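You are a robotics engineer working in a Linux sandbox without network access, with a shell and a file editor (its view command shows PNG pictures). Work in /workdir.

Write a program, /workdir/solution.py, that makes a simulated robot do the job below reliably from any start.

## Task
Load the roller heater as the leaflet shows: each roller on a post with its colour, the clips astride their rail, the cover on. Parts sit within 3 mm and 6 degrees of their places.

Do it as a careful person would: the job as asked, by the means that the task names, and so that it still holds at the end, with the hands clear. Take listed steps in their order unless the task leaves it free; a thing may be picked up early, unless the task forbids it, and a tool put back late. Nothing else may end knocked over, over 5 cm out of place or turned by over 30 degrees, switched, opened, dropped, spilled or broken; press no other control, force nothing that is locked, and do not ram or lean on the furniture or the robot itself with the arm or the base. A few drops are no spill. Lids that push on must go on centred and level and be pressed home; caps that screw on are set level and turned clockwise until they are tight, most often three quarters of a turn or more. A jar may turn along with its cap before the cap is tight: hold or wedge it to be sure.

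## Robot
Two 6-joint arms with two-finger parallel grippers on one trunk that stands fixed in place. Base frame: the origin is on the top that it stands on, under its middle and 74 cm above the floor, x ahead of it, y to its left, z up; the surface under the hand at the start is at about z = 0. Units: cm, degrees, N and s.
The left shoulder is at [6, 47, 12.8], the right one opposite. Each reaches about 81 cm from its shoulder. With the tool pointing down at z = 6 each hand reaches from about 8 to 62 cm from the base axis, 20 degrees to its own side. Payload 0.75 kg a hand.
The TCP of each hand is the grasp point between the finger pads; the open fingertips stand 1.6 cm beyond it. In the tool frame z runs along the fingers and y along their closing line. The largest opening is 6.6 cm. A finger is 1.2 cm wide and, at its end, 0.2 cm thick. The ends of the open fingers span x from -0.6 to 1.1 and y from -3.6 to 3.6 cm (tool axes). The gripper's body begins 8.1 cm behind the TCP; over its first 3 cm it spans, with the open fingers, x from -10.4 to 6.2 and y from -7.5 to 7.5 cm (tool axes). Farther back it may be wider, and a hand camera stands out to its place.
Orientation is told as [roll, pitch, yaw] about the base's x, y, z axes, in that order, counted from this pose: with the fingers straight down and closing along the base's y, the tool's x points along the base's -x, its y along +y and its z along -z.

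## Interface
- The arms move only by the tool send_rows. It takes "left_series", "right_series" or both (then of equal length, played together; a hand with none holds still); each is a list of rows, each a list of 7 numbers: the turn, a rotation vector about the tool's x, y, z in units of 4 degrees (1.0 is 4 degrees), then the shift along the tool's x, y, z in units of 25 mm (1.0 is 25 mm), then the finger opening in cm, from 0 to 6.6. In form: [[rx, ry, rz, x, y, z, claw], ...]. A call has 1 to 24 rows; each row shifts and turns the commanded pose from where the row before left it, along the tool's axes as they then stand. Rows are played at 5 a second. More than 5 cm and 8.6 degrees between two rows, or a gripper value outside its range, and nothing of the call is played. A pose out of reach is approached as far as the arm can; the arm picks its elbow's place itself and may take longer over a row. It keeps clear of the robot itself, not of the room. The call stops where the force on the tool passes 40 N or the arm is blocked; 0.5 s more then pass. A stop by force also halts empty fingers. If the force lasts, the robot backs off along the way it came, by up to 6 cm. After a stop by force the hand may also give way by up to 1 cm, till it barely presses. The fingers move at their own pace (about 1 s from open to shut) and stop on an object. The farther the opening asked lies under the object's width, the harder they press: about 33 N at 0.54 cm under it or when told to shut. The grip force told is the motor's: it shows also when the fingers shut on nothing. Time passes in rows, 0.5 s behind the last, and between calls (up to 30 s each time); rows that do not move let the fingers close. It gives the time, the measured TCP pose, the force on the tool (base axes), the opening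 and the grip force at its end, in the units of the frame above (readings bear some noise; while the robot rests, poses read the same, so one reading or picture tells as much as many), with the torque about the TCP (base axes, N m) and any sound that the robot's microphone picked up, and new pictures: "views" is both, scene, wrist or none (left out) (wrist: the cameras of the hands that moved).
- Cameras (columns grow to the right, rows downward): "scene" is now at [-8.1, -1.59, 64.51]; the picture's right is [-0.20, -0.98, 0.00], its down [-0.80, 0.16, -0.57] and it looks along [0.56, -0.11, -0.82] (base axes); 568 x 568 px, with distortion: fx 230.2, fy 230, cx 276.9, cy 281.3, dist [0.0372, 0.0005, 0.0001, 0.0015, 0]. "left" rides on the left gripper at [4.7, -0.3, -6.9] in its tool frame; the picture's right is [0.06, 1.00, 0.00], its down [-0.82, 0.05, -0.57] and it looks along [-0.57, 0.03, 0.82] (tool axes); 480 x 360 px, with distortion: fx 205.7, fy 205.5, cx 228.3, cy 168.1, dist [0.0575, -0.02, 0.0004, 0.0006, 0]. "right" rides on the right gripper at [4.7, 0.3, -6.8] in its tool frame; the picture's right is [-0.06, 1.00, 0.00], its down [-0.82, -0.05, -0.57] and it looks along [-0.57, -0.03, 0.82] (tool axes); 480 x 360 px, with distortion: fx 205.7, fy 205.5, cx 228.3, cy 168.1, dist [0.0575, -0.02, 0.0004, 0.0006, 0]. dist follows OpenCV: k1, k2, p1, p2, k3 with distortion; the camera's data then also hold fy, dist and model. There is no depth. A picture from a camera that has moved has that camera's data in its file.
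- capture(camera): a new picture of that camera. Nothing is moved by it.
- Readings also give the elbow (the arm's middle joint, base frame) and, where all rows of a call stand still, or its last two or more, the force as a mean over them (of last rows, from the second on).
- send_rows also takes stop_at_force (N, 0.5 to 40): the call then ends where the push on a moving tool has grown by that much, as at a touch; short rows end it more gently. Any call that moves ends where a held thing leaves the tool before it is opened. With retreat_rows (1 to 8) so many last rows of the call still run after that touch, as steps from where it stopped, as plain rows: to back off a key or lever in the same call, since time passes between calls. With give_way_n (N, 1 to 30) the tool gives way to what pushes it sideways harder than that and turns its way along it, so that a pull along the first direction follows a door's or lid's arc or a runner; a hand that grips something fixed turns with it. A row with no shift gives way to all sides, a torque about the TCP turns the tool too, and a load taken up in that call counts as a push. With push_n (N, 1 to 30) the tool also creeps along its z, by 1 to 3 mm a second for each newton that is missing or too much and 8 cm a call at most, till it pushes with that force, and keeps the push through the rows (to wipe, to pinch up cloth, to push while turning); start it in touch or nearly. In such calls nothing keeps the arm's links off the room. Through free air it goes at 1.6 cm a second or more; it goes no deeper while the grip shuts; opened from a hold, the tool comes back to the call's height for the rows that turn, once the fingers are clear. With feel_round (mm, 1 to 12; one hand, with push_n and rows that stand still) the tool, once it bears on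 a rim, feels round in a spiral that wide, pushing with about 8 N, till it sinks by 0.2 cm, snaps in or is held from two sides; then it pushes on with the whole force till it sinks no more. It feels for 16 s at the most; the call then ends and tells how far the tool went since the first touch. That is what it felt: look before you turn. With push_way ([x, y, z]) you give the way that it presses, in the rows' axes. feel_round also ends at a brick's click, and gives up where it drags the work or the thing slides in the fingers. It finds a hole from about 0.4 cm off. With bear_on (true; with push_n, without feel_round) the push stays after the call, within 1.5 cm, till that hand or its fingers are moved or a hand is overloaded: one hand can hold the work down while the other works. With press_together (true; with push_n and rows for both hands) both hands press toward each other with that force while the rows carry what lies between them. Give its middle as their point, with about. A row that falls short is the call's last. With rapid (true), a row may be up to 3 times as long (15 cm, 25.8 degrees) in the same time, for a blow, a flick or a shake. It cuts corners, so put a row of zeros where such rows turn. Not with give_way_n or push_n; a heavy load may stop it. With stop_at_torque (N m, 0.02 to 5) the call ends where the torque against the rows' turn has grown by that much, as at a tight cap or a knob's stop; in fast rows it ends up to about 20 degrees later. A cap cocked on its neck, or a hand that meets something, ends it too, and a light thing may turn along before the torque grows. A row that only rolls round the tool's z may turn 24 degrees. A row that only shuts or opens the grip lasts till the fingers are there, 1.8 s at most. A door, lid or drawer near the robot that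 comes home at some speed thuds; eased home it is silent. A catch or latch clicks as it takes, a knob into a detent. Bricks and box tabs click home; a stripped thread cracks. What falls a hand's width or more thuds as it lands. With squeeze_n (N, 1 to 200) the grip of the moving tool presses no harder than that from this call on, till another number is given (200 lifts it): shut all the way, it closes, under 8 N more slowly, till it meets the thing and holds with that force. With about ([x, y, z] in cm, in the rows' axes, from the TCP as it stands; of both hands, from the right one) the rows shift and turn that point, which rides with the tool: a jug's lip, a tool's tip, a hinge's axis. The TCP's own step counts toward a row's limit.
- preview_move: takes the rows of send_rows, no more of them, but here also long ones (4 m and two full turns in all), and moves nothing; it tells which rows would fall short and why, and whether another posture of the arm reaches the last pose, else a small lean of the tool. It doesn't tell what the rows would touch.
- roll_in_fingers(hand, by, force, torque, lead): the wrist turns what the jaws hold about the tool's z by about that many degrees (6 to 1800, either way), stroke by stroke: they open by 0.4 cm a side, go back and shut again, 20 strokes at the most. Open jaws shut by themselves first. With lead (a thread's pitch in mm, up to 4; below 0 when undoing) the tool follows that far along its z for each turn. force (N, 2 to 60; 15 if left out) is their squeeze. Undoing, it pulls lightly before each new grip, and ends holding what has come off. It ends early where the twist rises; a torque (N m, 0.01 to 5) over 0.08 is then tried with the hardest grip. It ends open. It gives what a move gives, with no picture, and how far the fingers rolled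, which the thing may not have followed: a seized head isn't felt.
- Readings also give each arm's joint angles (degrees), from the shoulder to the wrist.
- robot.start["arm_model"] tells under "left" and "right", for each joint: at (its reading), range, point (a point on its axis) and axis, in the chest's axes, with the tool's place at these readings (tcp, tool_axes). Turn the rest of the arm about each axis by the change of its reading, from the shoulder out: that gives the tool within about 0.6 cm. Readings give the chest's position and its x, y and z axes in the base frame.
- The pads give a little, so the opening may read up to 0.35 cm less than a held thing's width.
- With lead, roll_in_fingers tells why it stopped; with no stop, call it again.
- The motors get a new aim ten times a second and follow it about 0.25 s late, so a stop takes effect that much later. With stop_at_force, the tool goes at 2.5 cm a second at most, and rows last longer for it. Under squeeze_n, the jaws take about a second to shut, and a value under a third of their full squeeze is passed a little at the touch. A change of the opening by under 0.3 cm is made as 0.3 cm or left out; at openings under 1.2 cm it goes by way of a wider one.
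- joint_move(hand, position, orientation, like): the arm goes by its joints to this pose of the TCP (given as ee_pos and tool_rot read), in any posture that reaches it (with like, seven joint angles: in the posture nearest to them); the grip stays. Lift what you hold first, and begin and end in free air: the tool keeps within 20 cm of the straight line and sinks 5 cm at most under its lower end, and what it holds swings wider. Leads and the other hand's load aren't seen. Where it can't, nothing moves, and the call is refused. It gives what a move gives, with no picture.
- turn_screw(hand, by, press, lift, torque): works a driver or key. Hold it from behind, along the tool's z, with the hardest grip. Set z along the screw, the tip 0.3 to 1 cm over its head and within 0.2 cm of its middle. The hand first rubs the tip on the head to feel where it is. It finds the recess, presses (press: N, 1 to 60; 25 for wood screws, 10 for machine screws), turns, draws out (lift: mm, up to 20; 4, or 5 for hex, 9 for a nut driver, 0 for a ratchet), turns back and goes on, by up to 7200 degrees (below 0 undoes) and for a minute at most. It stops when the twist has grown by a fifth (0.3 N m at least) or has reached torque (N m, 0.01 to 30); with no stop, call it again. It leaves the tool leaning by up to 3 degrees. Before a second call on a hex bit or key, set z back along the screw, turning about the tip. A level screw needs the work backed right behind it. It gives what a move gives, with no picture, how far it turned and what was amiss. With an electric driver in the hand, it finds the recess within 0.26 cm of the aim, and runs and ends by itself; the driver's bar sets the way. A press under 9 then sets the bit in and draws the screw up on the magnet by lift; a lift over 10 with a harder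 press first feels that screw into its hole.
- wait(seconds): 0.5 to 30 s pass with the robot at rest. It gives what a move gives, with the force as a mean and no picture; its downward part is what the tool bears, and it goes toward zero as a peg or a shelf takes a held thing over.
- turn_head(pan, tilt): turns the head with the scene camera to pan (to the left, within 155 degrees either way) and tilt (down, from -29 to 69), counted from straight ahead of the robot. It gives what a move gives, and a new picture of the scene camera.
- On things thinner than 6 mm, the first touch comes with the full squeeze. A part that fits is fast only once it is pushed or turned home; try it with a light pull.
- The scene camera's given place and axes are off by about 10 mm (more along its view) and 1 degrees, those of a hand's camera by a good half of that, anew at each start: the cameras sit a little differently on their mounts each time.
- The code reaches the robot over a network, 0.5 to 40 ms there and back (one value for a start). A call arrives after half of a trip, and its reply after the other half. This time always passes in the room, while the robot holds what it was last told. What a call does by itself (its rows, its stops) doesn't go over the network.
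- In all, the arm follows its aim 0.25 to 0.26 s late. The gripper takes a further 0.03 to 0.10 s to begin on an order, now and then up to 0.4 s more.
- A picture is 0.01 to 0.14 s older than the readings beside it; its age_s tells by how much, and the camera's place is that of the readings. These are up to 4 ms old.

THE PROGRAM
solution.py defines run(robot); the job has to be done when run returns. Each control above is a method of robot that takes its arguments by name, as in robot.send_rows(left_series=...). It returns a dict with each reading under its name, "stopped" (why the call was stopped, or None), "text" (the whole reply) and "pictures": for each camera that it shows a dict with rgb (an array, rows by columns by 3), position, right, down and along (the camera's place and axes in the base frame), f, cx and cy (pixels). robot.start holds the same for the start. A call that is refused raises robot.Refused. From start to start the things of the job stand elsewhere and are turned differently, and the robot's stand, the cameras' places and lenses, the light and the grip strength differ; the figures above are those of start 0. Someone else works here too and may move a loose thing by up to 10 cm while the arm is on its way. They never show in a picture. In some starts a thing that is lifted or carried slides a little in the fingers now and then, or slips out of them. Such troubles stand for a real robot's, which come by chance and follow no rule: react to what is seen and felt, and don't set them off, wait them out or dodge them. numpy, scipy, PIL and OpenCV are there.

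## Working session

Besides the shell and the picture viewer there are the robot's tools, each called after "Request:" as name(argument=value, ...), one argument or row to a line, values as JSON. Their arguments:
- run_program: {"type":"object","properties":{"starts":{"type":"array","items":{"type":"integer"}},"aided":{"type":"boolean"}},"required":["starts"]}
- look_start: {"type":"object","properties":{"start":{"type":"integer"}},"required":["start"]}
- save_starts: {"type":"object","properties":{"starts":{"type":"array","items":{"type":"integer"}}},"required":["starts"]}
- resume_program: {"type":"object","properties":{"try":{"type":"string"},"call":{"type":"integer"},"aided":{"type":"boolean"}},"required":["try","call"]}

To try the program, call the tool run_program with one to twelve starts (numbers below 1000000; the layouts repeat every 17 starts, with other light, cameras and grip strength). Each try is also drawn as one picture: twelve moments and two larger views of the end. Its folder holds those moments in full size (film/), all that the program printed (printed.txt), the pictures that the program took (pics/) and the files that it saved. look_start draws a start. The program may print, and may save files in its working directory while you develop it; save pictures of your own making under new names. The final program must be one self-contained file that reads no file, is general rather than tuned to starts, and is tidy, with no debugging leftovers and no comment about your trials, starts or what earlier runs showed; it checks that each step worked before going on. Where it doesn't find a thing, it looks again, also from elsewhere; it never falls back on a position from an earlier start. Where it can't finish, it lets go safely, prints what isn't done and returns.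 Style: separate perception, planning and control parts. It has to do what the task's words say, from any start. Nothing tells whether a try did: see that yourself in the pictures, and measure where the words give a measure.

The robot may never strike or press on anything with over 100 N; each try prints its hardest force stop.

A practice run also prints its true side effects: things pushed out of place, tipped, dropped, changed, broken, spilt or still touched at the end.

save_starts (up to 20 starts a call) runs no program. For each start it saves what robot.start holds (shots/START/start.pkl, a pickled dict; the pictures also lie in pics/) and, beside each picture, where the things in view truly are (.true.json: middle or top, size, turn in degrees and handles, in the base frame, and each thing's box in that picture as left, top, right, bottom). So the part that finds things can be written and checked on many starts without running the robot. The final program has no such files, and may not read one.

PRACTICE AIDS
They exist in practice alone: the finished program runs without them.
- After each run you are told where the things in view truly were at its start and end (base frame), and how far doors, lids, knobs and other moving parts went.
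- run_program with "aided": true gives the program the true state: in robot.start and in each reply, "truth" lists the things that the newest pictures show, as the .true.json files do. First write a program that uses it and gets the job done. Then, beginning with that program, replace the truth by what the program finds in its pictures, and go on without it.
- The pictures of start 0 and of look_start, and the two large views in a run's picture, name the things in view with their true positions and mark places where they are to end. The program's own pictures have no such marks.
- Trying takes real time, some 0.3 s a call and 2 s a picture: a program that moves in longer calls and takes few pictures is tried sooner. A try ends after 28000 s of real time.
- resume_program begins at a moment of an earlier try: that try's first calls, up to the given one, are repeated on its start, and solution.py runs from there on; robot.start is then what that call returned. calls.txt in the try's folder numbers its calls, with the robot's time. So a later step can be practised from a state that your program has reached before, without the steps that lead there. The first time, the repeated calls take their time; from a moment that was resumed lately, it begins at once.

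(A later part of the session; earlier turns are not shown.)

```bash
cd /workdir && cat src/40_view.py src/45_search.py src/50_find.py
```

```text
# =============================================================================
# Perception
# =============================================================================

# Hue range and the saturation over which a colour fades in.
HUES = {PURPLE: (258, 314, 0.15, 0.4), PINK: (318, 368, 0.1, 0.3), GREEN: (135, 205, 0.15, 0.4),
        YELLOW: (28, 64, 0.42, 0.9), MAROON: (294, 366, 0.12, 0.35)}
TINTS = {PURPLE: (0.25, -0.8, 0.55), PINK: (0.65, -0.75, 0.1), GREEN: (-0.8, 0.45, 0.35)}  # away from grey


def ramp(value, low, high):
    return np.clip((value - low) / (high - low), 0, 1)


def likeness(rgb, stuff):
    """How much each pixel of a two-dimensional array looks like that stuff."""
    if stuff == CLEAR:
        return (rgb[..., 2] - rgb[..., 1]) / 25
    if stuff not in HUES:
        return np.log(rgb.mean(-1) + 10) * (-2 if stuff == DARK else 2)
    hue, saturation, value = np.moveaxis(cv2.cvtColor(rgb, cv2.COLOR_RGB2HSV), -1, 0)
    first, last, pale, full = HUES[stuff]
    inside = (last - first) / 2 - np.abs(wrap(hue - (first + last) / 2))
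    colourful = ramp(saturation * value, 4, 12) * ramp(saturation, 0.08, 0.2)
    if stuff == YELLOW:  # wood is as yellow only where it is paler
        saturation = saturation + 0.016 * (hue - 32)
    like = ramp(inside, -3, 5) * ramp(saturation, pale, full) * colourful
    return like - np.log(rgb[..., 1] / 150 + 0.1) if stuff == MAROON else like


class View:
    """An undistorted picture, the camera's pose, and how far that pose may be off."""

    def __init__(self, picture, camera, doubt):
        height, width = picture["rgb"].shape[:2]
        self.focal = np.array([picture["f"], picture.get("fy", picture["f"])], float)
        self.centre = np.array([picture["cx"], picture["cy"]], float)
        K = np.array([[self.focal[0], 0, self.centre[0]], [0, self.focal[1], self.centre[1]], [0, 0, 1]])
        u, v = cv2.initUndistortRectifyMap(K, np.array(picture.get("dist", [0.0] * 5), float), None, K,
                                           (width, height), cv2.CV_32FC1)
        self.rgb = cv2.remap(picture["rgb"].astype(np.float32), u, v, cv2.INTER_CUBIC,
                             borderMode=cv2.BORDER_REPLICATE).clip(0, 255)
        self.blind = ((u < 1) | (v < 1) | (u > width - 2) | (v > height - 2)).astype(np.float32)
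        self.camera, self.doubt, self.maps = camera, doubt, {}

    @property
    def eye(self):
        return self.camera[:3, 3]

    def project(self, points):
        seen = apply(inverse(self.camera), points)
        return seen[..., :2] / np.maximum(seen[..., 2:], 0.05) * self.focal + self.centre

    def unproject(self, pixels, height):
        """Where the rays through these pixels meet a level plane."""
        flat = (np.asarray(pixels, float) - self.centre) / self.focal
        rays = np.concatenate([flat, np.ones_like(flat[..., :1])], -1) @ self.camera[:3, :3].T
        return self.eye + rays * (height - self.eye[2]) / np.minimum(rays[..., 2:], -1e-3)

    def sample(self, image, pixels, outside=0.0):
        pixels = np.clip(pixels, -1e4, 1e4).astype(np.float32)
        return cv2.remap(image, pixels[..., 0], pixels[..., 1], cv2.INTER_LINEAR,
                         borderMode=cv2.BORDER_CONSTANT, borderValue=outside)

    def hidden(self, pixels):
        return self.sample(self.blind, pixels, outside=1.0) > 0.01

    def map_of(self, stuff):
        if stuff not in self.maps:
            self.maps[stuff] = likeness(cv2.GaussianBlur(self.rgb, (0, 0), 0.7), stuff)
        return self.maps[stuff]

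    def mask(self, outline, margin=3, convex=False):
        """Leave out what lies within this outline of points, or within their hull."""
        pixels = np.clip(self.project(outline), -3000, 3000).round().astype(np.int32)
        pixels = cv2.convexHull(pixels) if convex else pixels
        cv2.fillPoly(self.blind, [pixels], 1.0)
        cv2.polylines(self.blind, [pixels], True, 1.0, 2 * margin)

    def without(self, stuff, things):
        """A copy that leaves out where these things, given as (shape, pose), look like that stuff."""
        alike = [other for other in HUES if HUES[other][0] < HUES[stuff][1] and HUES[stuff][0] < HUES[other][1]]
        height, width = self.blind.shape
        through = self.unproject(np.stack(np.meshgrid(np.arange(1, width, 3), np.arange(1, height, 3)), -1), 0.0)
        shows = np.zeros(through.shape[:2], np.float32)
        for shape, place in things:
            seen = shape.cast(apply(inverse(place), self.eye), apply(inverse(place), through.reshape(-1, 3)))[1]
            shows[np.isin(seen, alike).reshape(shows.shape)] = 1
        view = copy.copy(self)
        view.blind = np.maximum(self.blind, cv2.resize(cv2.dilate(shows, np.ones((3, 3))), (width, height)))
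        return view

    def unveil(self, points):
        """Stretch the contrast so that these points, seen through the milky cover, span dark to white."""
        pixels = self.project(points)[None]
        colours = self.sample(self.rgb, pixels)[~self.hidden(pixels)]
        if len(colours) > 20:
            dark, white = np.percentile(colours, (5, 92), axis=0).astype(np.float32)
            self.rgb, self.maps = (55 + 160 * (self.rgb - dark) / np.maximum(white - dark, 30)).clip(0, 255), {}


class Fit:
    """A shape matched to the edges in a view, from a guessed pose and that guess's covariance."""

    PIXEL_NOISE = 0.8

    def __init__(self, view, shape, guess, doubt, reaches=(10, 6, 4, 2.5), others=()):
        self.view, self.shape, self.pose, self.others = view, shape, guess, others
        carry = adjoint(inverse(guess) @ view.camera)
        prior = np.linalg.inv(doubt + carry @ view.doubt @ carry.T)
        for reach in reaches:
            self.find_edges(reach)
            for _ in range(4):
                miss, slope = self.misses()
                weight = 1 / (1 + (4 * miss / reach) ** 2) / self.PIXEL_NOISE ** 2
                self.information = slope.T @ (slope * weight[:, None])
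                pull = slope.T @ (weight * miss) + prior @ to_twist(inverse(guess) @ self.pose)
                self.pose = self.pose @ from_twist(-np.linalg.solve(self.information + prior, pull))
        self.covariance = np.linalg.inv(self.information + prior)
        self.support = int((np.abs(self.misses()[0]) < 1.0).sum())
        self.share = self.support / max(self.expected, 1)

    def good(self, support, share):
        return self.support >= support and self.share >= share

    def visible_edges(self):
        """The edge points that should show, with their pixels and their outward directions there."""
        view, shape = self.view, self.shape
        eye = apply(inverse(self.pose), view.eye)
        points, normals, shows = shape.outline(eye)
        pixels = view.project(apply(self.pose, points))
        index = np.flatnonzero(shows & ~view.hidden(pixels[None])[0])
        points, normals, pixels = points[index], normals[index], pixels[index]
        distance = np.linalg.norm(points - eye, axis=1)
        step = normals * (2.0 * distance / view.focal[0])[:, None]
        inner, outer = shape.cast(eye, points - step)[1], shape.cast(eye, points + step)[1]
        keep = ((inner == shape.stuff[index]) | shape.edges_only) & shape.allowed[index, outer]
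        for other, place in self.others:
            into = inverse(place) @ self.pose
            for probe in (points - step, points + step):
                depth, stuff = other.cast(apply(into, eye), apply(into, probe))
                keep &= (depth > distance) & (stuff != shape.stuff[index])
        along = unit(view.project(apply(self.pose, points + 0.01 * shape.along[index])) - pixels)
        out = along[:, ::-1] * [1, -1]
        out *= np.sign(((view.project(apply(self.pose, points + 0.01 * normals)) - pixels) * out).sum(1))[:, None]
        return index[keep], pixels[keep], out[keep]

    def find_edges(self, reach):
        """Search across each visible edge for the step where its stuff ends."""
        index, pixels, out = self.visible_edges()
        self.expected, self.index, self.found, self.out = len(index), index, pixels, out
        if not len(index):
            return
        steps = np.arange(-reach - 2.5, reach + 2.51, 0.5)
        lines = pixels[:, None] + steps[:, None] * out[:, None]
        along = (out[:, ::-1] * [1, -1])[:, None]
        profile = sum(self.view.sample(self.view.rgb, lines + k * along) for k in (-1, 0, 1)) / 3
        profile = cv2.GaussianBlur(profile, (9, 1), 1.4)
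        cue = np.zeros(profile.shape[:2], np.float32)
        stuffs = self.shape.stuff[index]
        for stuff in np.unique(stuffs):
            cue[stuffs == stuff] = likeness(profile[stuffs == stuff], stuff)
        jump = np.linalg.norm(profile[:, 2:-4] - profile[:, 4:-2], axis=2)
        drop = ramp(cue[:, :-6] - cue[:, 6:], 0.03, 0.4)
        hidden = self.view.hidden(lines)
        drop[hidden[:, :-6] | hidden[:, 6:]] = 0
        before, here, after = jump[:, :-2], jump[:, 1:-1], jump[:, 2:]
        steps = steps[4:-4]
        strength = np.where((here >= before) & (here >= after), here * drop[:, 1:-1], 0)
        best = np.arange(len(index)), (np.sqrt(strength) * np.exp(-0.5 * (steps / reach) ** 2)).argmax(1)
        offset = steps[best[1]] + 0.25 * (before - after)[best] / np.minimum((before - 2 * here + after)[best], -1e-6)
        keep = strength[best] > np.where(stuffs == CLEAR, 1.2, 2.5)
        self.index, self.found, self.out = index[keep], (pixels + offset[:, None] * out)[keep], out[keep]

    def misses(self):
        """By how many pixels each edge is missed, and how that changes with a twist of the shape."""
        T = inverse(self.view.camera) @ self.pose
        points = self.shape.outline(inverse(T)[:3, 3])[0][self.index]
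        seen = apply(T, points)
        flat, scaled = seen[:, :2] / seen[:, 2:], self.out * self.view.focal
        miss = ((flat * self.view.focal + self.view.centre - self.found) * self.out).sum(1)
        pull = np.c_[scaled, -(scaled * flat).sum(1)] / seen[:, 2:] @ T[:3, :3]
        leeway = np.hypot(1, self.shape.slack[self.index] * self.view.focal[0] / seen[:, 2])
        return miss / leeway, np.c_[np.cross(points, pull), pull] / leeway[:, None]


def grid(radius, step):
    """Level shifts within a disc."""
    ticks = np.arange(-(radius // step), radius // step + 1) * step
    x, y = np.meshgrid(ticks, ticks)
    inside = np.hypot(x, y) <= radius + 1e-6
    return np.c_[x[inside], y[inside], 0 * x[inside]]


def match(view, shape, T, shifts, stuffs, others=()):
    """How well the shape's patches of these stuffs agree with the view, at each shift from T.

    Where one of the other things shows the same stuff, the view tells nothing.
    """
    eye = apply(inverse(T), view.eye)
    toward = unit(shape.middle - eye)
    across = unit(np.cross(toward, [0.6, 0.8, 0.01]))
    ticks = np.linspace(-shape.radius, shape.radius, 25)
    through = shape.middle + np.stack(np.meshgrid(ticks, ticks), -1).reshape(-1, 2) @ [across, np.cross(toward, across)]
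    depth, seen = shape.cast(eye, through)
    points = np.where((seen != NOTHING)[:, None], eye + unit(through - eye) * depth[:, None], through)
    solid = ((seen != NOTHING) & (seen != CLEAR)).reshape(25, 25).astype(np.uint8)
    near = cv2.dilate(solid, np.ones((5, 5))).ravel() > 0
    for other, place in others:
        near &= ~np.isin(other.cast(apply(inverse(place), view.eye), apply(inverse(place) @ T, through))[1], stuffs)
    if not near.any():
        return np.zeros(len(shifts))
    points, seen = points[near], seen[near]
    pixels = view.project(apply(T, points) + shifts[:, None])
    open_to_view = ~view.hidden(pixels)
    weight = open_to_view / np.maximum(open_to_view.sum(1, keepdims=True), 1)
    score = 0
    for stuff in stuffs:
        value, wanted = view.sample(view.map_of(stuff), pixels), (seen == stuff).astype(float)
        mean, share = (weight * value).sum(1), weight @ wanted
        variances = ((weight * value ** 2).sum(1) - mean ** 2 + 0.005) * (share - share ** 2 + 0.002)
        score = score + ((weight * value) @ wanted - mean * share) / np.sqrt(variances)
    return score / len(stuffs) * np.sqrt(ramp(open_to_view.mean(1), 0.0, 0.6))


def best_shifts(view, shape, starts, shifts, stuffs, count):
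    """The best few (score, pose), trying each of the starting poses at each of the shifts."""
    best = []
    for T in starts:
        score = match(view, shape, T, shifts, stuffs)
        best.append((score.max(), shifted(T, shifts[score.argmax()])))
    return sorted(best, key=lambda entry: -entry[0])[:count]


def search(view, shape, starts, radius, step, stuffs, count=1):
    return best_shifts(view, shape, starts, grid(radius, step), stuffs, count)


def turned(T, angles):
    """The pose turned about the vertical through its origin, by each of the angles."""
    return [pose(turn(2, angle) @ T[:3, :3], T[:3, 3]) for angle in angles]


FOOT = 0.5  # about the height at which a loose part stands, on a tray or on the table


def spots(view, stuff, height, radius, ring=None, length=0.0, least=0.3, count=12):
    """Where at that height a disc or a bar of the stuff shows, with none of it in a ring round it."""
    step = 0.2
    x, y = np.meshgrid(np.arange(0, 66, step), np.arange(-70, 70, step))
    pixels = view.project(np.stack([x, y, np.full_like(x, height)], -1))
    value = view.sample(view.map_of(stuff), pixels) * ~view.hidden(pixels)
    offsets = np.stack(np.meshgrid(*2 * [np.arange(-30, 31) * step]), -1)
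    yaws, scores = np.arange(0, 180, 15 if length else 180), []
    for yaw in yaws:
        along, across = np.moveaxis(np.abs(offsets @ turn(2, yaw)[:2, :2]), -1, 0)
        distance = np.hypot(np.maximum(along - length / 2, 0), across)
        kernel = (distance <= radius) / (distance <= radius).sum()
        if ring:
            band = (distance >= ring[0]) & (distance <= ring[1])
            kernel = kernel - 1.3 * band / band.sum()
        scores.append(cv2.filter2D(value, -1, kernel))
    score, found = np.max(scores, 0), []
    while len(found) < count and score.max() > least:
        cell = np.unravel_index(score.argmax(), score.shape)
        found.append((x[cell], y[cell], yaws[np.argmax([each[cell] for each in scores])]))
        score[np.hypot(x - x[cell], y - y[cell]) < 1.8 + length] = 0
    return found


def fit_heater(view, loaded, guess, doubt=spread((0.05, 0.05, 0.3), (0.1, 0.1, 0.03)), reaches=(8, 5, 4, 3)):
    fit = Fit(view, heater_shape(loaded), guess, doubt, reaches)
    return fit if fit.good(10, 0.6) else None


def find_heater(view, loaded, near=None, radius=32.0, swing=180):
    """Search for the heater round a pose, or on the whole table."""
    shape, stuffs = heater_shape(loaded), (DARK, PURPLE, PINK, GREEN)
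    starts = turned(upright(30, 0) if near is None else near, np.arange(-swing, swing, 10) + 5)
    rough = search(view, shape, starts, radius, min(2.0, radius / 5), stuffs, count=4)
    fine = [search(view, shape, turned(T, (-6, -3, 0, 3, 6)), 2.0, 0.4, stuffs)[0] for _, T in rough]
    for score, T in sorted(fine, key=lambda entry: -entry[0])[:2]:
        fit = fit_heater(view, loaded, T, spread((0.05, 0.05, 3), (1, 1, 0.03)), (12, 9, 6, 4, 3, 2.5))
        if score > 0.2 and fit and fit.support >= 70:
            return fit
    return None


def part_doubt(kind, shift, tilt, swing):
    return spread((tilt, tilt, 0.001 if kind.round else swing), shift)


def scored_fit(view, kind, guess, doubt, reaches, others):
    fit = Fit(view, kind.shape, guess, doubt, reaches, others)
    fit.score = match(view, kind.shape, fit.pose, np.zeros((1, 3)), [kind.stuff], others)[0]
    return fit


def fit_part(view, kind, guess, shift=0.3, tilt=0.3, swing=3.0, reaches=(6, 4, 3, 2.5), others=()):
    """Fit a part that should be within about that shift, tilt and turn of the guess."""
    fit = scored_fit(view, kind, guess, part_doubt(kind, shift, tilt, swing), reaches, others)
    return fit if fit.good(25, 0.4) and fit.score > 0.4 else None


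def merit(fit):
    return fit.score + fit.share if fit else 0.0


def best_of(fits):
    return max(filter(None, fits), key=merit, default=None)


def find_near(view, kind, guess, radius, swing, others):
    step = 4 if kind is COVER else 12
    starts = [guess] if kind.round else turned(guess, np.arange(-(swing // step), swing // step + 1) * step)
    apart_from_others = view.without(kind.stuff, others)
    rough = search(apart_from_others, kind.shape, starts, radius, max(0.15, radius / 12), [kind.stuff], 3)
    tilt = 0.3 if tilt_of(guess) < 1 else 3
    return best_of(fit_part(view, kind, T, tilt=tilt, swing=6, others=others) for score, T in rough if score > 0.35)


def find_part(view, kind, guess, radius, swing=0, others=()):
    """Search for a part within a radius and a turn of the guess. A clip is tried crosswise too: it looks much alike."""
    fit = find_near(view, kind, guess, radius, swing, others)
    crosswise = kind is CLIP and find_near(view, kind, guess @ upright(0, 0, 0, 90), radius, max(swing, 24), others)
    return crosswise if merit(crosswise) > merit(fit) + 0.1 else fit


def find_seated(view, kind, seat, others):
    """A part on its seat, or some way up its post or rail."""
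    play = 0.25 if kind is COVER else 0.1
    return best_of(fit_part(view, kind, shifted(seat, rise * Z), (play, play, 0.3), 0.6 * kind.lean, 2, others=others)
                   for rise in np.arange(0, kind.entry + 0.3, 0.5))


def find_held(view, kind, tool, grasp, others):
    """A part between the fingers, which may have slid or swivelled there."""
    def fit_at(T):
        return fit_part(view, kind, T, 0.25, 2.5, 2.5, (8, 6, 4, 3, 2.5), others)

    fit = fit_at(tool @ inverse(grasp.tool))
    if fit and fit.score > 0.55 and fit.share > 0.6 and not (kind.round and grasp.makeshift):
        return fit
    slides = grid(1.5, 0.25)[:, :2] @ tool[:3, [0, 2]].T
    swivelled = [tool @ turned_about(inverse(grasp.tool), turn(1, angle), grasp.pinch) for angle in range(-48, 49, 6)]
    return best_of([fit, *(fit_at(T) for _, T in best_shifts(view, kind.shape, swivelled, slides, [kind.stuff], 6))])


def handle_spots(view, foot):
    return spots(view, MAROON, foot + COVER_TOP + 1.3, 0.7, (2.2, 3.0), 5.6, 0.5, 3)


def find_standing(view, kind):
    """The poses of all parts of a kind that stand on the table or on a tray, and how doubtful each is."""
    if kind.round:
        size, radius, swing = kind.blocks[0, 2], 0.4, 0
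        places = spots(view, kind.stuff, FOOT + ROLLER_HEIGHT, 0.42 * size, (0.62 * size, 0.92 * size), least=0.2)
    elif kind is CLIP:
        places, radius, swing = spots(view, YELLOW, FOOT + 2.2, 1.1, least=0.5), 1.0, 48
    else:
        places, radius, swing = handle_spots(view, FOOT), 1.5, 12
    found = []
    for x, y, yaw in places:
        fit = find_part(view, kind, upright(x, y, FOOT, yaw), radius, swing)
        if fit and fit.score > 0.55 and fit.share > 0.5 and -1.6 < fit.pose[2, 3] - FOOT < 1.0:
            middle = apply(fit.pose, kind.shape.middle)
            x, y, _ = view.unproject(view.project(middle), FOOT + kind.shape.middle[2])
            found.append((upright(x, y, FOOT, yaw_of(fit.pose)), np.trace(fit.covariance[3:, 3:])))
    return found


def find_stains(view, kind, floor):
    """Points at which a part may lie, any way up, on a floor of that height."""
    height = floor + kind.shows_at
    places = handle_spots(view, floor) if kind is COVER else spots(view, kind.stuff, height, 0.7, least=0.55)
    return [np.array([x, y, height]) for x, y, _ in places]


def top_evidence(view, kind, place):
    """How plainly a roller shows a tinted disc, not a dark bore, within the white rim where this pose has its top."""
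    evidence, ring = 0.0, kind.blocks[0, 2] * np.array([turn(2, angle)[:, 0] for angle in range(0, 360, 20)])
    for height, out in ((0, -1), (ROLLER_HEIGHT, 1)):
        pixels = view.project(apply(place, np.array([0.2 * ring, 0.75 * ring]) + height * Z))
        middle, rim = np.log(np.median(view.sample(view.rgb, pixels), 1) + 5)
        tinted = ramp((middle - rim) @ TINTS[kind.stuff], 0.08, 0.15)
        hollow = (1 - tinted) * ramp((rim - middle).mean(), 0.5, 0.9)
        facing = out * place[:3, 2] @ unit(view.eye - apply(place, height * Z))
        evidence += out * (tinted - hollow) * ramp(facing, 0.12, 0.4) * (1 - view.hidden(pixels).mean())
    return evidence


def right_way_up(views, kind, place, needed):
    """The pose, turned end over end if it is a roller's and the views give that much evidence for it."""
    if kind.round and sum(top_evidence(view, kind, place) for view in views) < -needed:
        return place @ pose(turn(0, 180), ROLLER_HEIGHT * Z)
    return place


def triangulate(views, stuff, near):
    """The middle of the patch of that stuff that the views share round a point."""
    points = near + grid(4.0, 0.25) + np.arange(max(0.8 - near[2], -6), 8, 0.25)[:, None, None] * Z
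    votes = np.zeros(points.shape[:2])
    for view in views:
        patches = np.where(view.blind > 0, 0.3, view.map_of(stuff)).astype(np.float32)
        votes = votes + view.sample(cv2.GaussianBlur(patches, (0, 0), 4), view.project(points))
    return points[votes >= 0.9 * votes.max()].mean(0) if votes.max() > 0.45 * len(views) else None


def attitudes(kind):
    """Rotations that cover all ways that a part may lie."""
    count = np.arange(160 if kind.round else 110)
    tilts = np.degrees(np.arccos(1 - 2 * count / count[-1]))
    return [turn(2, 137.5 * k) @ turn(1, tilt) @ turn(2, spin) for k, tilt in zip(count, tilts)
            for spin in range(0, 180, 180 if kind.round else 20) if kind.rests or tilt < 50]


def fit_jointly(views, kind, guess, others):
    """Fit a part to several views at once. Returns how well it agrees with them, and its pose."""
    carry = adjoint(pose(p=kind.shape.middle))
    loose = carry @ part_doubt(kind, 0.4, 6, 6) @ carry.T
    for reach in (8, 8, 6, 5, 4, 3):
        fits = [Fit(view, kind.shape, guess, loose, [reach], others) for view in views]
        weights = [np.linalg.inv(fit.covariance + spread(0.3, 0.08)) for fit in fits]
        pull = sum(weight @ to_twist(inverse(guess) @ fit.pose) for weight, fit in zip(weights, fits))
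        guess = guess @ from_twist(np.linalg.solve(sum(weights), pull))
    fits = [scored_fit(view, kind, guess, spread(0.3, 0.05), [3], others) for view in views]
    return np.average([merit(fit) for fit in fits], weights=[fit.expected + 1 for fit in fits]) / 2, guess


def find_fallen(views, kind, near, others):
    """The pose of a part that lies any way round a point, from several views, or None."""
    middle = triangulate(views, kind.stuff, near)
    if middle is None:
        return None
    guesses, shifts = [pose(R, middle - R @ kind.shape.middle) for R in attitudes(kind)], grid(0.6, 0.3)
    guesses.sort(key=lambda T: -sum(match(view, kind.shape, T, shifts, [kind.stuff]).max() for view in views))
    for _ in range(2):
        agreement, place = max((fit_jointly(views, kind, T, others) for T in guesses[:16]), key=lambda entry: entry[0])
        guesses = [turned_about(place, place[:3, :3] @ R @ place[:3, :3].T, apply(place, kind.shape.middle))
                   for R in (turn(0, 0), turn(0, 180), turn(2, 90))]
    sunk = max(-kind.span(place)[0], 0)
    return shifted(right_way_up(views, kind, place, 0), sunk * Z) if agreement > 0.6 and sunk < 1.5 else None


def looks_like_wood(view, points):
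    pixels = view.project(points)
    hue, saturation, value = np.moveaxis(cv2.cvtColor(view.sample(view.rgb, pixels), cv2.COLOR_RGB2HSV), -1, 0)
    return (hue > 15) & (hue < 50) & (saturation > 0.27) & (value > 60) & ~view.hidden(pixels)
```

```bash
cd /workdir && cat src/55_calib.py src/60_table.py src/70_plan.py
```

```text
# ---- Calibration ------------------------------------------------------------

OFFSET_DOUBT = np.array([1.2, 1.2, 1.2, 4.0, 4.0, 4.0])
SLACK_DOUBT = np.r_[np.radians([0.3] * 3), [0.1] * 3]
CAMERA_DOUBT = spread(0.25, 0.1)
UNCALIBRATED_DOUBT = spread(4.0, 1.2)
SCENE_DOUBT = spread(1.0, (0.7, 0.7, 1.2))


class HandModel:
    """Where a hand and its camera truly are, given the joints' readings."""

    def __init__(self, hand, mount):
        self.hand, self.mount = hand, mount
        self.reset()

    def reset(self):
        self.offsets, self.slack, self.doubt = np.zeros(6), np.eye(4), UNCALIBRATED_DOUBT

    def tool(self, q):
        return forward_kinematics(self.hand, q + self.offsets) @ self.slack

    def joints(self, tool):
        return inverse_kinematics(self.hand, tool @ inverse(self.slack)) - self.offsets

    def view(self, picture, q, opening):
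        tool = self.tool(q)
        view = View(picture, tool @ self.mount, self.doubt)
        for side in (-1, 1):
            view.mask(apply(tool, finger_outline(side, opening)))
        return view

    def fit_mount(self, picture, opening):
        """Find the camera's place on the hand from the fingers' outline. Tells whether it did."""
        view, shape = View(picture, self.mount, spread(0.4, (0.35, 0.35, 0.6))), finger_shape(opening)
        points, normals, _ = shape.outline(view.eye)
        shifts = np.array(list(itertools.product(np.arange(-1.7, 1.71, 0.13), repeat=3)))[:, None]
        dark = cv2.GaussianBlur(ramp(view.rgb.max(2), 100, 50), (0, 0), 1.5)
        inside, outside = (view.sample(dark, view.project(shifts + points[::2] + k * normals[::2]))
                           for k in (-0.1, 0.1))
        guess = pose(p=shifts[(inside - outside).mean(1).argmax(), 0])
        fit = Fit(view, shape, guess, spread(0.01, 0.05), (8, 5, 3, 2.5))
        if fit.good(70, 0.7):
            self.mount = inverse(fit.pose) @ self.mount
        return fit.good(70, 0.7)


def calibrate(models, sightings, heater):
    """Fit the joints' offsets to sightings (hand, readings, fit) of the heater.

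    Returns the heater's pose and how badly each sighting disagrees, in standard deviations.
    """
    seen, scales = [], []
    for _, _, fit in sightings:
        seen.append(inverse(fit.view.camera) @ fit.pose)
        carry = adjoint(inverse(seen[-1]))
        covariance = np.linalg.inv(fit.information + 1e-3 * np.eye(6)) + carry @ CAMERA_DOUBT @ carry.T
        scales.append(np.linalg.inv(np.linalg.cholesky(covariance)))

    def misses(x):
        for hand, values in zip(HANDS, x[3:].reshape(2, 12)):
            models[hand].offsets, models[hand].slack = values[:6] * OFFSET_DOUBT, from_twist(values[6:] * SLACK_DOUBT)
        place = upright(x[0], x[1], 0, x[2])
        rows = [scale @ to_twist(inverse(models[hand].tool(q) @ models[hand].mount @ T) @ place)
                for (hand, q, _), T, scale in zip(sightings, seen, scales)]
        return np.concatenate([*rows, x[3:]])

    x = least_squares(misses, np.r_[heater[:2, 3], yaw_of(heater), np.zeros(24)], max_nfev=12).x
    return upright(x[0], x[1], 0, x[2]), np.linalg.norm(misses(x)[:-24].reshape(-1, 6), axis=1)


# ---- What is known of the table ---------------------------------------------

CELLS = np.stack(np.meshgrid(np.arange(0, 60, 0.5), np.arange(-60, 60, 0.5), [0.0]), -1)[:, :, 0]
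AMONG_POSTS = 7.0  # about the height at which a part lies that has fallen on the heater

# Obstacles are rounded upright prisms: x, y, yaw, half x, half y, radius, top.
ROBOT = [(0, 0, 0, 0, 0, 6.0, 5.0), (-2, 0, 0, 0, 0, 3.5, 70.0),
         *((*shoulder(hand)[:2], 0, 0, 0, radius, top)
           for hand in HANDS for radius, top in ((10.5, 1.5), (7.0, 7.5), (4.0, 18.0)))]


def prisms_of(blocks, place):
    return [(*place[:2, 3], yaw_of(place), half_x, half_y, radius, place[2, 3] + top)
            for half_x, half_y, radius, top in blocks]


def bulk_of(kind, place):
    if tilt_of(place) < 1:
        return prisms_of(kind.blocks, place)
    corners = kind.corners(place)
    middle, size, yaw = cv2.minAreaRect(corners[:, :2].astype(np.float32))
    return [(*middle, yaw, size[0] / 2, size[1] / 2, 0, corners[:, 2].max())]


def clearance(points, prisms):
    """How far each point lies outside the nearest prism."""
    gap = np.full(points.shape[:-1], 20.0)
    for x, y, yaw, half_x, half_y, radius, top in prisms:
        out = np.abs((points[..., :2] - (x, y)) @ turn(2, yaw)[:2, :2]) - (half_x, half_y)
        aside = np.hypot(*np.moveaxis(np.maximum(out, 0), -1, 0)) + np.minimum(out.max(-1), 0) - radius
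        gap = np.minimum(gap, np.maximum(aside, points[..., 2] - top))
    return gap


class Part:
    """A loose part. One that is seen nearly upright is taken to stand."""

    def __init__(self, kind, place, doubt=0.0):
        self.kind, self.grasps = kind, kind.grasps
        self.seen_at(place, doubt)

    def seen_at(self, place, doubt=0.0):
        self.middle, self.doubt = apply(place, self.kind.shape.middle), doubt
        if tilt_of(place) < self.kind.lean + 2:
            place = upright(*(self.middle - self.kind.shape.middle[2] * Z), yaw_of(place))
        self.place = place


class Hold:
    """A part in a hand, and the pose that it came from. Its place and foot are in the tool's frame."""

    def __init__(self, kind, hand, grasp, origin):
        self.kind, self.hand, self.origin = kind, hand, origin
        self.held_by(grasp)

    def held_by(self, grasp):
        self.grasp, self.grasps, self.place = grasp, [grasp], inverse(grasp.tool)
        self.foot = self.place[:3, 3]


class Table:
    """The heater, its loaded slots, the parts that are loose or in a hand, and where the table is bare.

    lost      the kind of the part that went missing last, and the point at which to look for it
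    mishaps   the tool poses at which picking or placing has gone wrong
    """

    def __init__(self):
        self.heater, self.loaded, self.loose, self.hold = None, frozenset(), [], None
        self.lost, self.mishaps, self.bare = None, [], np.zeros(CELLS.shape[:2], bool)

    def seat(self, slot):
        return self.heater @ SLOTS[slot][1]

    def open_slots(self):
        """The empty slots of the leaflet's first unfinished step."""
        empty = [slot for slot in range(len(SLOTS)) if slot not in self.loaded]
        return [slot for slot in empty if SLOTS[slot][0] is SLOTS[empty[0]][0]]

    def needed(self):
        return Counter(kind for slot, (kind, _) in enumerate(SLOTS) if slot not in self.loaded)

    def missing(self):
        """The kinds of which fewer parts are known than are still needed."""
        return list(self.needed() - Counter(part.kind for part in self.loose))

    def on_heater(self, point):
        return (np.abs(apply(inverse(self.heater), point)[:2]) < (13.5, 7.5)).all()

    def strays(self):
        return [part for part in self.loose if self.on_heater(part.middle)]

    def candidates(self):
        """The parts that may go next: the one in the hand, any that lie on the heater, else all of the step."""
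        parts = [part for part in self.loose if part.kind is SLOTS[self.open_slots()[0]][0]]
        return [self.hold] if self.hold else [part for part in parts if part in self.strays()] or parts

    def note(self, part):
        """Enter a part, unless a better sighting has one there. A doubtful sighting may be farther off its part."""
        same = [other for other in self.loose if np.linalg.norm(other.middle - part.middle)
                < 2.0 + (other.kind is part.kind) * min(14 * max(other.doubt, part.doubt), 1.6)]
        if all(other.doubt >= part.doubt for other in same):
            self.loose = [other for other in self.loose if other not in same] + [part]

    def lose(self, kind, place, radius=0.0):
        """A part is gone from that place, and others within the radius may have been knocked."""
        point = apply(place, kind.shape.middle)
        point[2] = (AMONG_POSTS if self.on_heater(point) else FOOT) + kind.shows_at
        self.loose, self.lost = [part for part in self.loose if apart(part.place, place) > radius], (kind, point)

    def things(self, parts=()):
        """The heater and these parts, each as (shape, pose)."""
        return [(heater_shape(self.loaded), self.heater), *((part.kind.shape, part.place) for part in parts)]

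    def prisms(self, without=(), also_loaded=()):
        prisms = [*ROBOT, *prisms_of([(13.5, 7.5, 0, DECK_TOP)], self.heater),
                  *prisms_of([(0.3, 6.1, 0, RAIL_TOP)], self.heater @ upright(RAIL_X, 0))]
        for slot, (kind, _) in enumerate(SLOTS):
            if slot in self.loaded or slot in also_loaded:
                prisms += bulk_of(kind, self.seat(slot))
            elif kind.round:
                prisms += prisms_of([(0, 0, POST_RADIUS[kind.stuff], POST_TOP - DECK_TOP)], self.seat(slot))
        for part in self.loose:
            if part not in without:
                prisms += bulk_of(part.kind, part.place)
        return prisms

    def is_bare(self, points):
        cells = ((points[..., :2] - CELLS[0, 0, :2]) / 0.5).round().astype(int)
        column, line = np.moveaxis(np.clip(cells, 0, np.array(CELLS.shape[1::-1]) - 1), -1, 0)
        return self.bare[line, column]


# =============================================================================
# Planning
# =============================================================================

CARRY = 13.5  # the height of a carried part's lowest point
FULLY_OPEN, PICK_MARGIN, RELEASE_MARGIN = 6.6, 1.8, 0.7
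RELAY_COST = 5.0
SIDE_ROOM = 59.5  # how far to either side the arms may go, since a wall may stand beside the table
GUARD = 16.5  # the robot lets the knuckles come no nearer than about this to the foot of their arm
KNUCKLES = np.array([(0, -3.5, -3.5), (0, 3.5, -3.5)])
LOWEST_JOINTS, HIGHEST_JOINTS = np.array([-130, -90, 27, -95, 20, -160]), np.array([130, 62, 158, 95, 119, 160])
WIDE_AIMS = ((30, 20), (30, 42), (45, 26))
FURTHER_AIMS = ((16, 8), (44, 4), (46, 46), (18, 30), (30, 56), (54, 14))

# A part goes to a slot, with its place in the heater's frame, or to a place on the table, with no slot.
Move = namedtuple("Move", "cost hand part grasp pick_turn slot place")


def reaches(q):
    return ((q > LOWEST_JOINTS) & (q < HIGHEST_JOINTS)).all(-1)


def carried(tools, points):
    """Points of the tool's frame, for a stack of tool poses."""
    return points @ np.swapaxes(tools[..., :3, :3], -1, -2) + tools[..., None, :3, 3]


def outreach(points):
    """How far the hand reaches toward the leaflet, which leans at the back of the table."""
    return (points[..., 0] - 0.5 * points[..., 2]).max(-1) - 46


def trespass(hand, tools):
    """By how much the arm comes too near to a side wall or to the robot itself, for a stack of tool poses."""
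    bearing, lean = np.radians(np.moveaxis(inverse_kinematics(hand, tools), -1, 0)[:2])
    elbow, body = shoulder(hand)[1] + UPPER_ARM[2] * np.sin(lean) * np.sin(bearing), carried(tools, HAND_BODY)
    aside = np.maximum(np.abs(elbow) + 3.5, np.abs(body[..., 1]).max(-1)) - SIDE_ROOM
    guarded = GUARD - np.linalg.norm(carried(tools, KNUCKLES) - shoulder(hand) * [1, 1, 0.25], axis=-1).min(-1)
    inside = 1.5 - clearance(body, ROBOT).min(-1)
    return np.maximum(aside, 0) + 0.3 * np.maximum(guarded, 0) ** 2 + 3 * np.maximum(inside, 0)


def roomy(hand, tool):
    """The tool's pose, shifted on the level as little as will give the arm room."""
    shifts = grid(9, 1.5)
    costs = 10 * trespass(hand, np.array([shifted(tool, by) for by in shifts])) + np.linalg.norm(shifts, axis=1)
    return shifted(tool, shifts[costs.argmin()])


def within_reach(model, tool, pivot):
    """The tool's pose, leant toward the shoulder about the pivot as far as the arm needs it."""
    axis = unit(np.cross(Z, shoulder(model.hand) - pivot))
    for angle in np.arange(0, 20, 0.5):
        leant = turned_about(tool, Rotation.from_rotvec(np.radians(angle) * axis).as_matrix(), pivot)
        if model.joints(leant)[2] > LOWEST_JOINTS[2]:
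            break
    return leant


def swing(model, start, end):
    """Poses on an arc round the shoulder, turning as the joints do on their straight way."""
    first, last, centre = model.joints(start), model.joints(end), shoulder(model.hand)
    a, b = (np.array([np.hypot(x, y), np.arctan2(y, x), z]) for x, y, z in (T[:3, 3] - centre for T in (start, end)))

    def pose_at(t):
        radius, bearing, z = a + t * (b - a)
        return pose(model.tool(first + t * (last - first))[:3, :3],
                    centre + [radius * np.cos(bearing), radius * np.sin(bearing), z])

    step = 20 * max((to_twist(inverse(pose_at(t)) @ pose_at(t + 0.05)) for t in (0, 0.5, 0.95)), key=np.linalg.norm)
    count = int(max(np.linalg.norm(step[3:]) / 3.0, np.degrees(np.linalg.norm(step[:3])) / 7.0)) + 1
    return [roomy(model.hand, pose_at(k / count)) for k in range(1, count)] + [end]


def aloft(kind, place):
    """The pose at which a part is carried over a place."""
    return shifted(place, max(CARRY - kind.span(place)[0], 0) * Z)


def drawn_back(tool, rise):
    """The tool's pose, drawn back along its fingers until it has risen by that much."""
    return shifted(tool, tool[:3, 2] * rise / tool[2, 2])


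def way_up(tool):
    """The way up between the fingers, scaled to rise by 1."""
    way = Z - tool[2, 1] * tool[:3, 1]
    return way / way[2]


def sidestep(failures):
    """How far along the rail to aim a clip, for the best odds that it passes between the dividers.

    The failures are the tries that stuck on one: each is its sidestep and how plainly it lay to one side.
    """
    def passes(off):
        return ramp(np.abs(off), 0.24, 0.04)

    middles = np.linspace(-0.3, 0.3, 31)
    odds = np.exp(-0.5 * (middles / 0.09) ** 2)
    for aim, side in failures:
        odds *= (1.03 - passes(aim - middles)) * (1.1 + np.sign(aim - middles) * np.tanh((side / 0.35) ** 3))
    return middles[(passes(middles[:, None] - middles) @ odds).argmax()]


# ---- Where to look from -----------------------------------------------------

def vantages(model, aims, heights, pitches, ahead):
    """Tool poses that the arm reaches and from which its camera sees one of the aims, with their joint angles."""
    tools = []
    for aim, yaw, pitch, height in itertools.product(aims, range(0, 360, 15), pitches, heights):
        tool = tool_pose((0, 0, height), yaw, pitch)
        eye, ray = apply(tool, model.mount[:3, 3]), tool[:3, :3] @ [-ahead, 0, 1]
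        tools.append(shifted(tool, aim - eye - ray * (aim[2] - eye[2]) / ray[2]))
    tools = np.array(tools)
    q, points = model.joints(tools), carried(tools, hand_points(FULLY_OPEN))
    clear = (clearance(points, ROBOT).min(-1) > 3) & (outreach(points) < 0) & (trespass(model.hand, tools) == 0)
    good = reaches(q) & (q[:, 2] > 36) & (np.abs(q[:, 5]) < 110) & clear
    return tools[good], q[good]


def varied_vantages(model, aims, heights, count):
    """Vantages in postures that differ as much as they can."""
    tools, q = vantages(model, aims, heights, (-8, 4, 16, 28), 0.4)
    if not len(tools):
        return []
    spaced = q * [1, 1, 1, 2, 1, 0.5]
    gaps, chosen = -np.linalg.norm(spaced - spaced.mean(0), axis=1), []
    for _ in range(min(count, len(tools))):
        chosen.append(gaps.argmax())
        gaps = np.linalg.norm(spaced[:, None] - spaced[chosen], axis=2).min(1)
    return [tools[k] for k in chosen[:1] + sorted(chosen[1:], key=lambda k: q[k, 5])]


def heater_vantages(model, heater, count):
    return varied_vantages(model, apply(heater, [(x, 0, DECK_TOP) for x in (-5, 0, 5)]), (17, 23), count)


def stations_round(models, point):
    """A few (hand, tool pose) from which a point is seen from several sides."""
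    hand = "left" if point[1] > 0 else "right"
    return [(hand, tool) for tool in varied_vantages(models[hand], [point], [max(17, point[2] + 9)], 4)]


def survey_rounds(models):
    """Lists of (hand, tool pose) that cover the table, first coarsely, then closely."""
    for height, aims in itertools.product((26, 19), (WIDE_AIMS, FURTHER_AIMS)):
        stations = []
        for hand, (x, y) in itertools.product(HANDS, aims):
            tools, q = vantages(models[hand], [np.array([x, y * SIDE[hand], 3.0])], [height], (0, 10, 20, 30), 0.33)
            strain = (q[:, 5] / 90) ** 2 + ramp(q[:, 2], 60, 30) + (1 + tools[:, 2, 2]) * 10
            stations += [(hand, tools[k]) for k in np.argsort(strain)[:1]]
        yield stations


# ---- What to move, and how --------------------------------------------------

def share_in_sight(model, tools, points):
    """The share of the points that the camera sees beside the fingers, for a stack of tool poses."""
    seen = (points - carried(tools, model.mount[None, :3, 3])) @ tools[..., :3, :3]
    ahead, aside = -seen[..., 0] / seen[..., 2], np.abs(seen[..., 1]) / seen[..., 2]
    return ((ahead > -0.05) & (ahead < 0.4) & (aside < 0.9)).mean(-1)


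def posture_costs(model, tools, rises, landmarks):
    """The cost to the arm of these tool poses, and of rising from them, first clear, then to carry."""
    low, clear, carrying = (model.joints(shifted(tools, rise * Z)) for rise in (0, *rises))
    cost = 2 * ramp(carrying[:, 2], 45, 11) ** 2 + 2 * ramp(clear[:, 2], 45, 22) ** 2
    cost += (low[:, 5] / 160) ** 2 + ramp(carrying[:, 4], 112, 120) + 50 * (carrying[:, 4] > 122)
    cost += 10 * np.max([trespass(model.hand, shifted(tools, rise * Z)) for rise in (0, rises[1])], 0)
    for rise in rises if landmarks is not None else ():
        cost += 1.5 * np.exp(-8 * share_in_sight(model, shifted(tools, rise * Z), landmarks))
    return np.where(reaches(low) & reaches(clear), cost, np.inf)


def best_move(part, picks, puts, slot, place):
    total = picks.min(2) + puts.min(2)
    best = hand, grasp = np.unravel_index(total.argmin(), total.shape)
    pick_turn, put_turn = (part.kind.turns[costs[best].argmin()] for costs in (picks, puts))
    return Move(total[best], HANDS[hand], part, part.grasps[grasp], pick_turn, slot, place @ put_turn)


def cheapest(moves):
    return min((move for move in moves if move and np.isfinite(move.cost)), key=lambda move: move.cost, default=None)


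class Planner:
    """Chooses the next move. Costs are arrays by hand, grasp and turn, infinite where a thing can't be done."""

    def __init__(self, models, table):
        self.models, self.table, self.slot = models, table, None

    def site_costs(self, kind, grasps, place, prisms, seated=False):
        """The costs of holding a part at a place."""
        tools = place @ kind.turns @ np.array([[grasp.tool] for grasp in grasps])
        tilt, cant = np.degrees(np.arccos(np.clip([-tools[..., 2, 2], np.abs(tools[..., 2, 1])], -1, 1)))
        makeshift = np.array([[grasp.makeshift] for grasp in grasps])
        usable = (tilt < 60) & (cant > 55) & ~(makeshift & seated)
        cost = (makeshift + (tilt / (kind.easy if seated else 35)) ** 2 + ((90 - cant) / 15) ** 2)[usable]
        tools, bottom = tools[usable], kind.span(place)[0]

        margin = RELEASE_MARGIN if seated else PICK_MARGIN
        points = carried(tools, np.array([hand_points(grasp.width + margin) for grasp in grasps])[usable.nonzero()[0]])
        near = [p for p in prisms if np.hypot(*(p[:2] - place[:2, 3])) < 26 + np.hypot(*p[3:5]) + p[5]]
        gap = np.minimum(clearance(points, near), points[..., 2] + 0.3 - min(bottom, FOOT)).min(-1, initial=20)
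        cost += np.where(gap > -0.3, 2 * np.exp(-gap / 0.5), np.inf) + 0.5 * np.maximum(outreach(points) - 1, 0)
        for failed in self.table.mishaps:
            alike = (tools[:, :3, :3] * failed[:3, :3]).sum((1, 2)) > 1 + 2 * np.cos(np.radians(25))
            cost += 2.5 * alike * (np.linalg.norm(tools[:, :3, 3] - failed[:3, 3], axis=1) < 2.5)

        rises = 1 + (kind.entry if seated else 1), max(CARRY - bottom, 2)
        landmarks = apply(self.table.heater, heater_shape(self.table.loaded).points[::3]) if seated else None
        costs = np.full((len(HANDS), *usable.shape), np.inf)
        costs[:, usable] = [cost + posture_costs(self.models[hand], tools, rises, landmarks) for hand in HANDS]
        return costs

    def pick_costs(self, part):
        if part is self.table.hold:
            return np.array([[[0 if hand == part.hand else np.inf]] for hand in HANDS])
        return self.site_costs(part.kind, part.grasps, part.place, self.table.prisms([part]))

    def seat_costs(self, slot, grasps=None, also_loaded=()):
        kind, prisms = SLOTS[slot][0], self.table.prisms(self.table.strays(), also_loaded)
        grasps, seat = grasps or kind.grasps, self.table.seat(slot)
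        costs = self.site_costs(kind, grasps, seat, prisms, seated=True)
        if kind is CLIP:  # a neighbour on the camera's side hides the divider that a clip is aimed by
            sides = -(seat @ kind.turns)[:, :3, 1]
            costs += 0.7 * (clearance(seat[:3, 3] + 3 * sides + 3 * Z, prisms) < 0)
        return costs

    def next_slot(self, picks):
        """The open slot that begins the cheapest order of filling them all, for parts that cost so much to pick."""
        handicap = np.minimum(picks.min(2), picks.min() + RELAY_COST).clip(0, 50)

        @functools.lru_cache(maxsize=None)
        def cost(slot, earlier):
            return min((self.seat_costs(slot, also_loaded=earlier).min(2) + handicap).min(), 100)

        return min(itertools.permutations(self.table.open_slots()),
                   key=lambda order: sum(cost(slot, frozenset(order[:k])) for k, slot in enumerate(order)))[0]

    def bare_places(self, part, attitude, hands, count):
        """Poses on the bare table, clear of everything else and handy for these hands."""
        corners = part.kind.corners(attitude)
        ticks = np.array(list(itertools.product(np.linspace(0, 1, 7), repeat=2)))
        outline = np.c_[corners.min(0)[:2] - 0.7 + ticks * (np.ptp(corners, axis=0)[:2] + 1.4), 0 * ticks[:, 0]]
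        shifts = CELLS[20:-16:4, 28:96:4].reshape(-1, 3)
        shifts = shifts[self.table.is_bare(outline + shifts[:, None]).mean(1) > 0.97]
        room = clearance(outline + shifts[:, None], self.table.prisms([part])).min(1)
        stretch = sum((np.linalg.norm((shifts - shoulder(hand))[:, :2], axis=1) - 42) ** 2 for hand in hands)
        order = np.argsort(stretch / 100 - np.minimum(room, 8) / 3 + ramp(np.linalg.norm(shifts, axis=1), 22, 12))
        return [shifted(attitude, shifts[k]) for k in order[room[order] > 1.0][:count]]

    def stopover(self, part, picks, onward, rests=(np.eye(4),)):
        """The best move to a place on the table from which a further move, with these costs, takes the part on."""
        kind, prisms, moves = part.kind, self.table.prisms([part]), []
        hands = [HANDS[costs.min((1, 2)).argmin()] for costs in (picks, onward)]
        for rest in rests:
            yaws = [0] if kind.round and tilt_of(rest) < 1 else range(0, 180 if tilt_of(rest) < 1 else 360, 45)
            for attitude in turned(rest, yaws):
                for place in self.bare_places(part, attitude, hands, max(24 // len(yaws), 4)):
                    there = self.site_costs(kind, kind.grasps, place, prisms)
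                    puts = self.site_costs(kind, part.grasps, place, prisms) if part is self.table.hold else there
                    move = best_move(part, picks, puts, None, place)
                    moves.append(move._replace(cost=move.cost + RELAY_COST + (there.min(2) + onward.min(2)).min()))
        return cheapest(moves)

    def turn_over(self, part, picks):
        """The best move that lays a part down so that a hand can stand it up from there."""
        tilts = np.array([[180 - tilt_of(grasp.tool)] for grasp in part.kind.grasps])
        onward = np.where(tilts < 56, (tilts / 35) ** 2, np.inf) * np.ones((len(HANDS), 1, 1))
        return self.stopover(part, picks, onward + 0.01 * picks.min((1, 2), keepdims=True).clip(0, 50), part.kind.rests)

    def next_move(self):
        """The next move, or None."""
        table = self.table
        options = sorted(((part, self.pick_costs(part)) for part in table.candidates()), key=lambda o: o[1].min())
        if not table.hold or self.slot not in table.open_slots():
            self.slot = self.next_slot(options[0][1])
        seats = self.seat_costs(self.slot)
        move = cheapest(best_move(part, picks, self.seat_costs(self.slot, part.grasps) if table.hold else seats,
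                                  self.slot, SLOTS[self.slot][1]) for part, picks in options)
        for part, picks in options:
            least = RELAY_COST + picks.min() + seats.min()
            if np.isfinite(least) and (not move or part is options[0][0] and move.cost > least):
                move = cheapest([move, self.stopover(part, picks, seats)]) or self.turn_over(part, picks)
        return move
```

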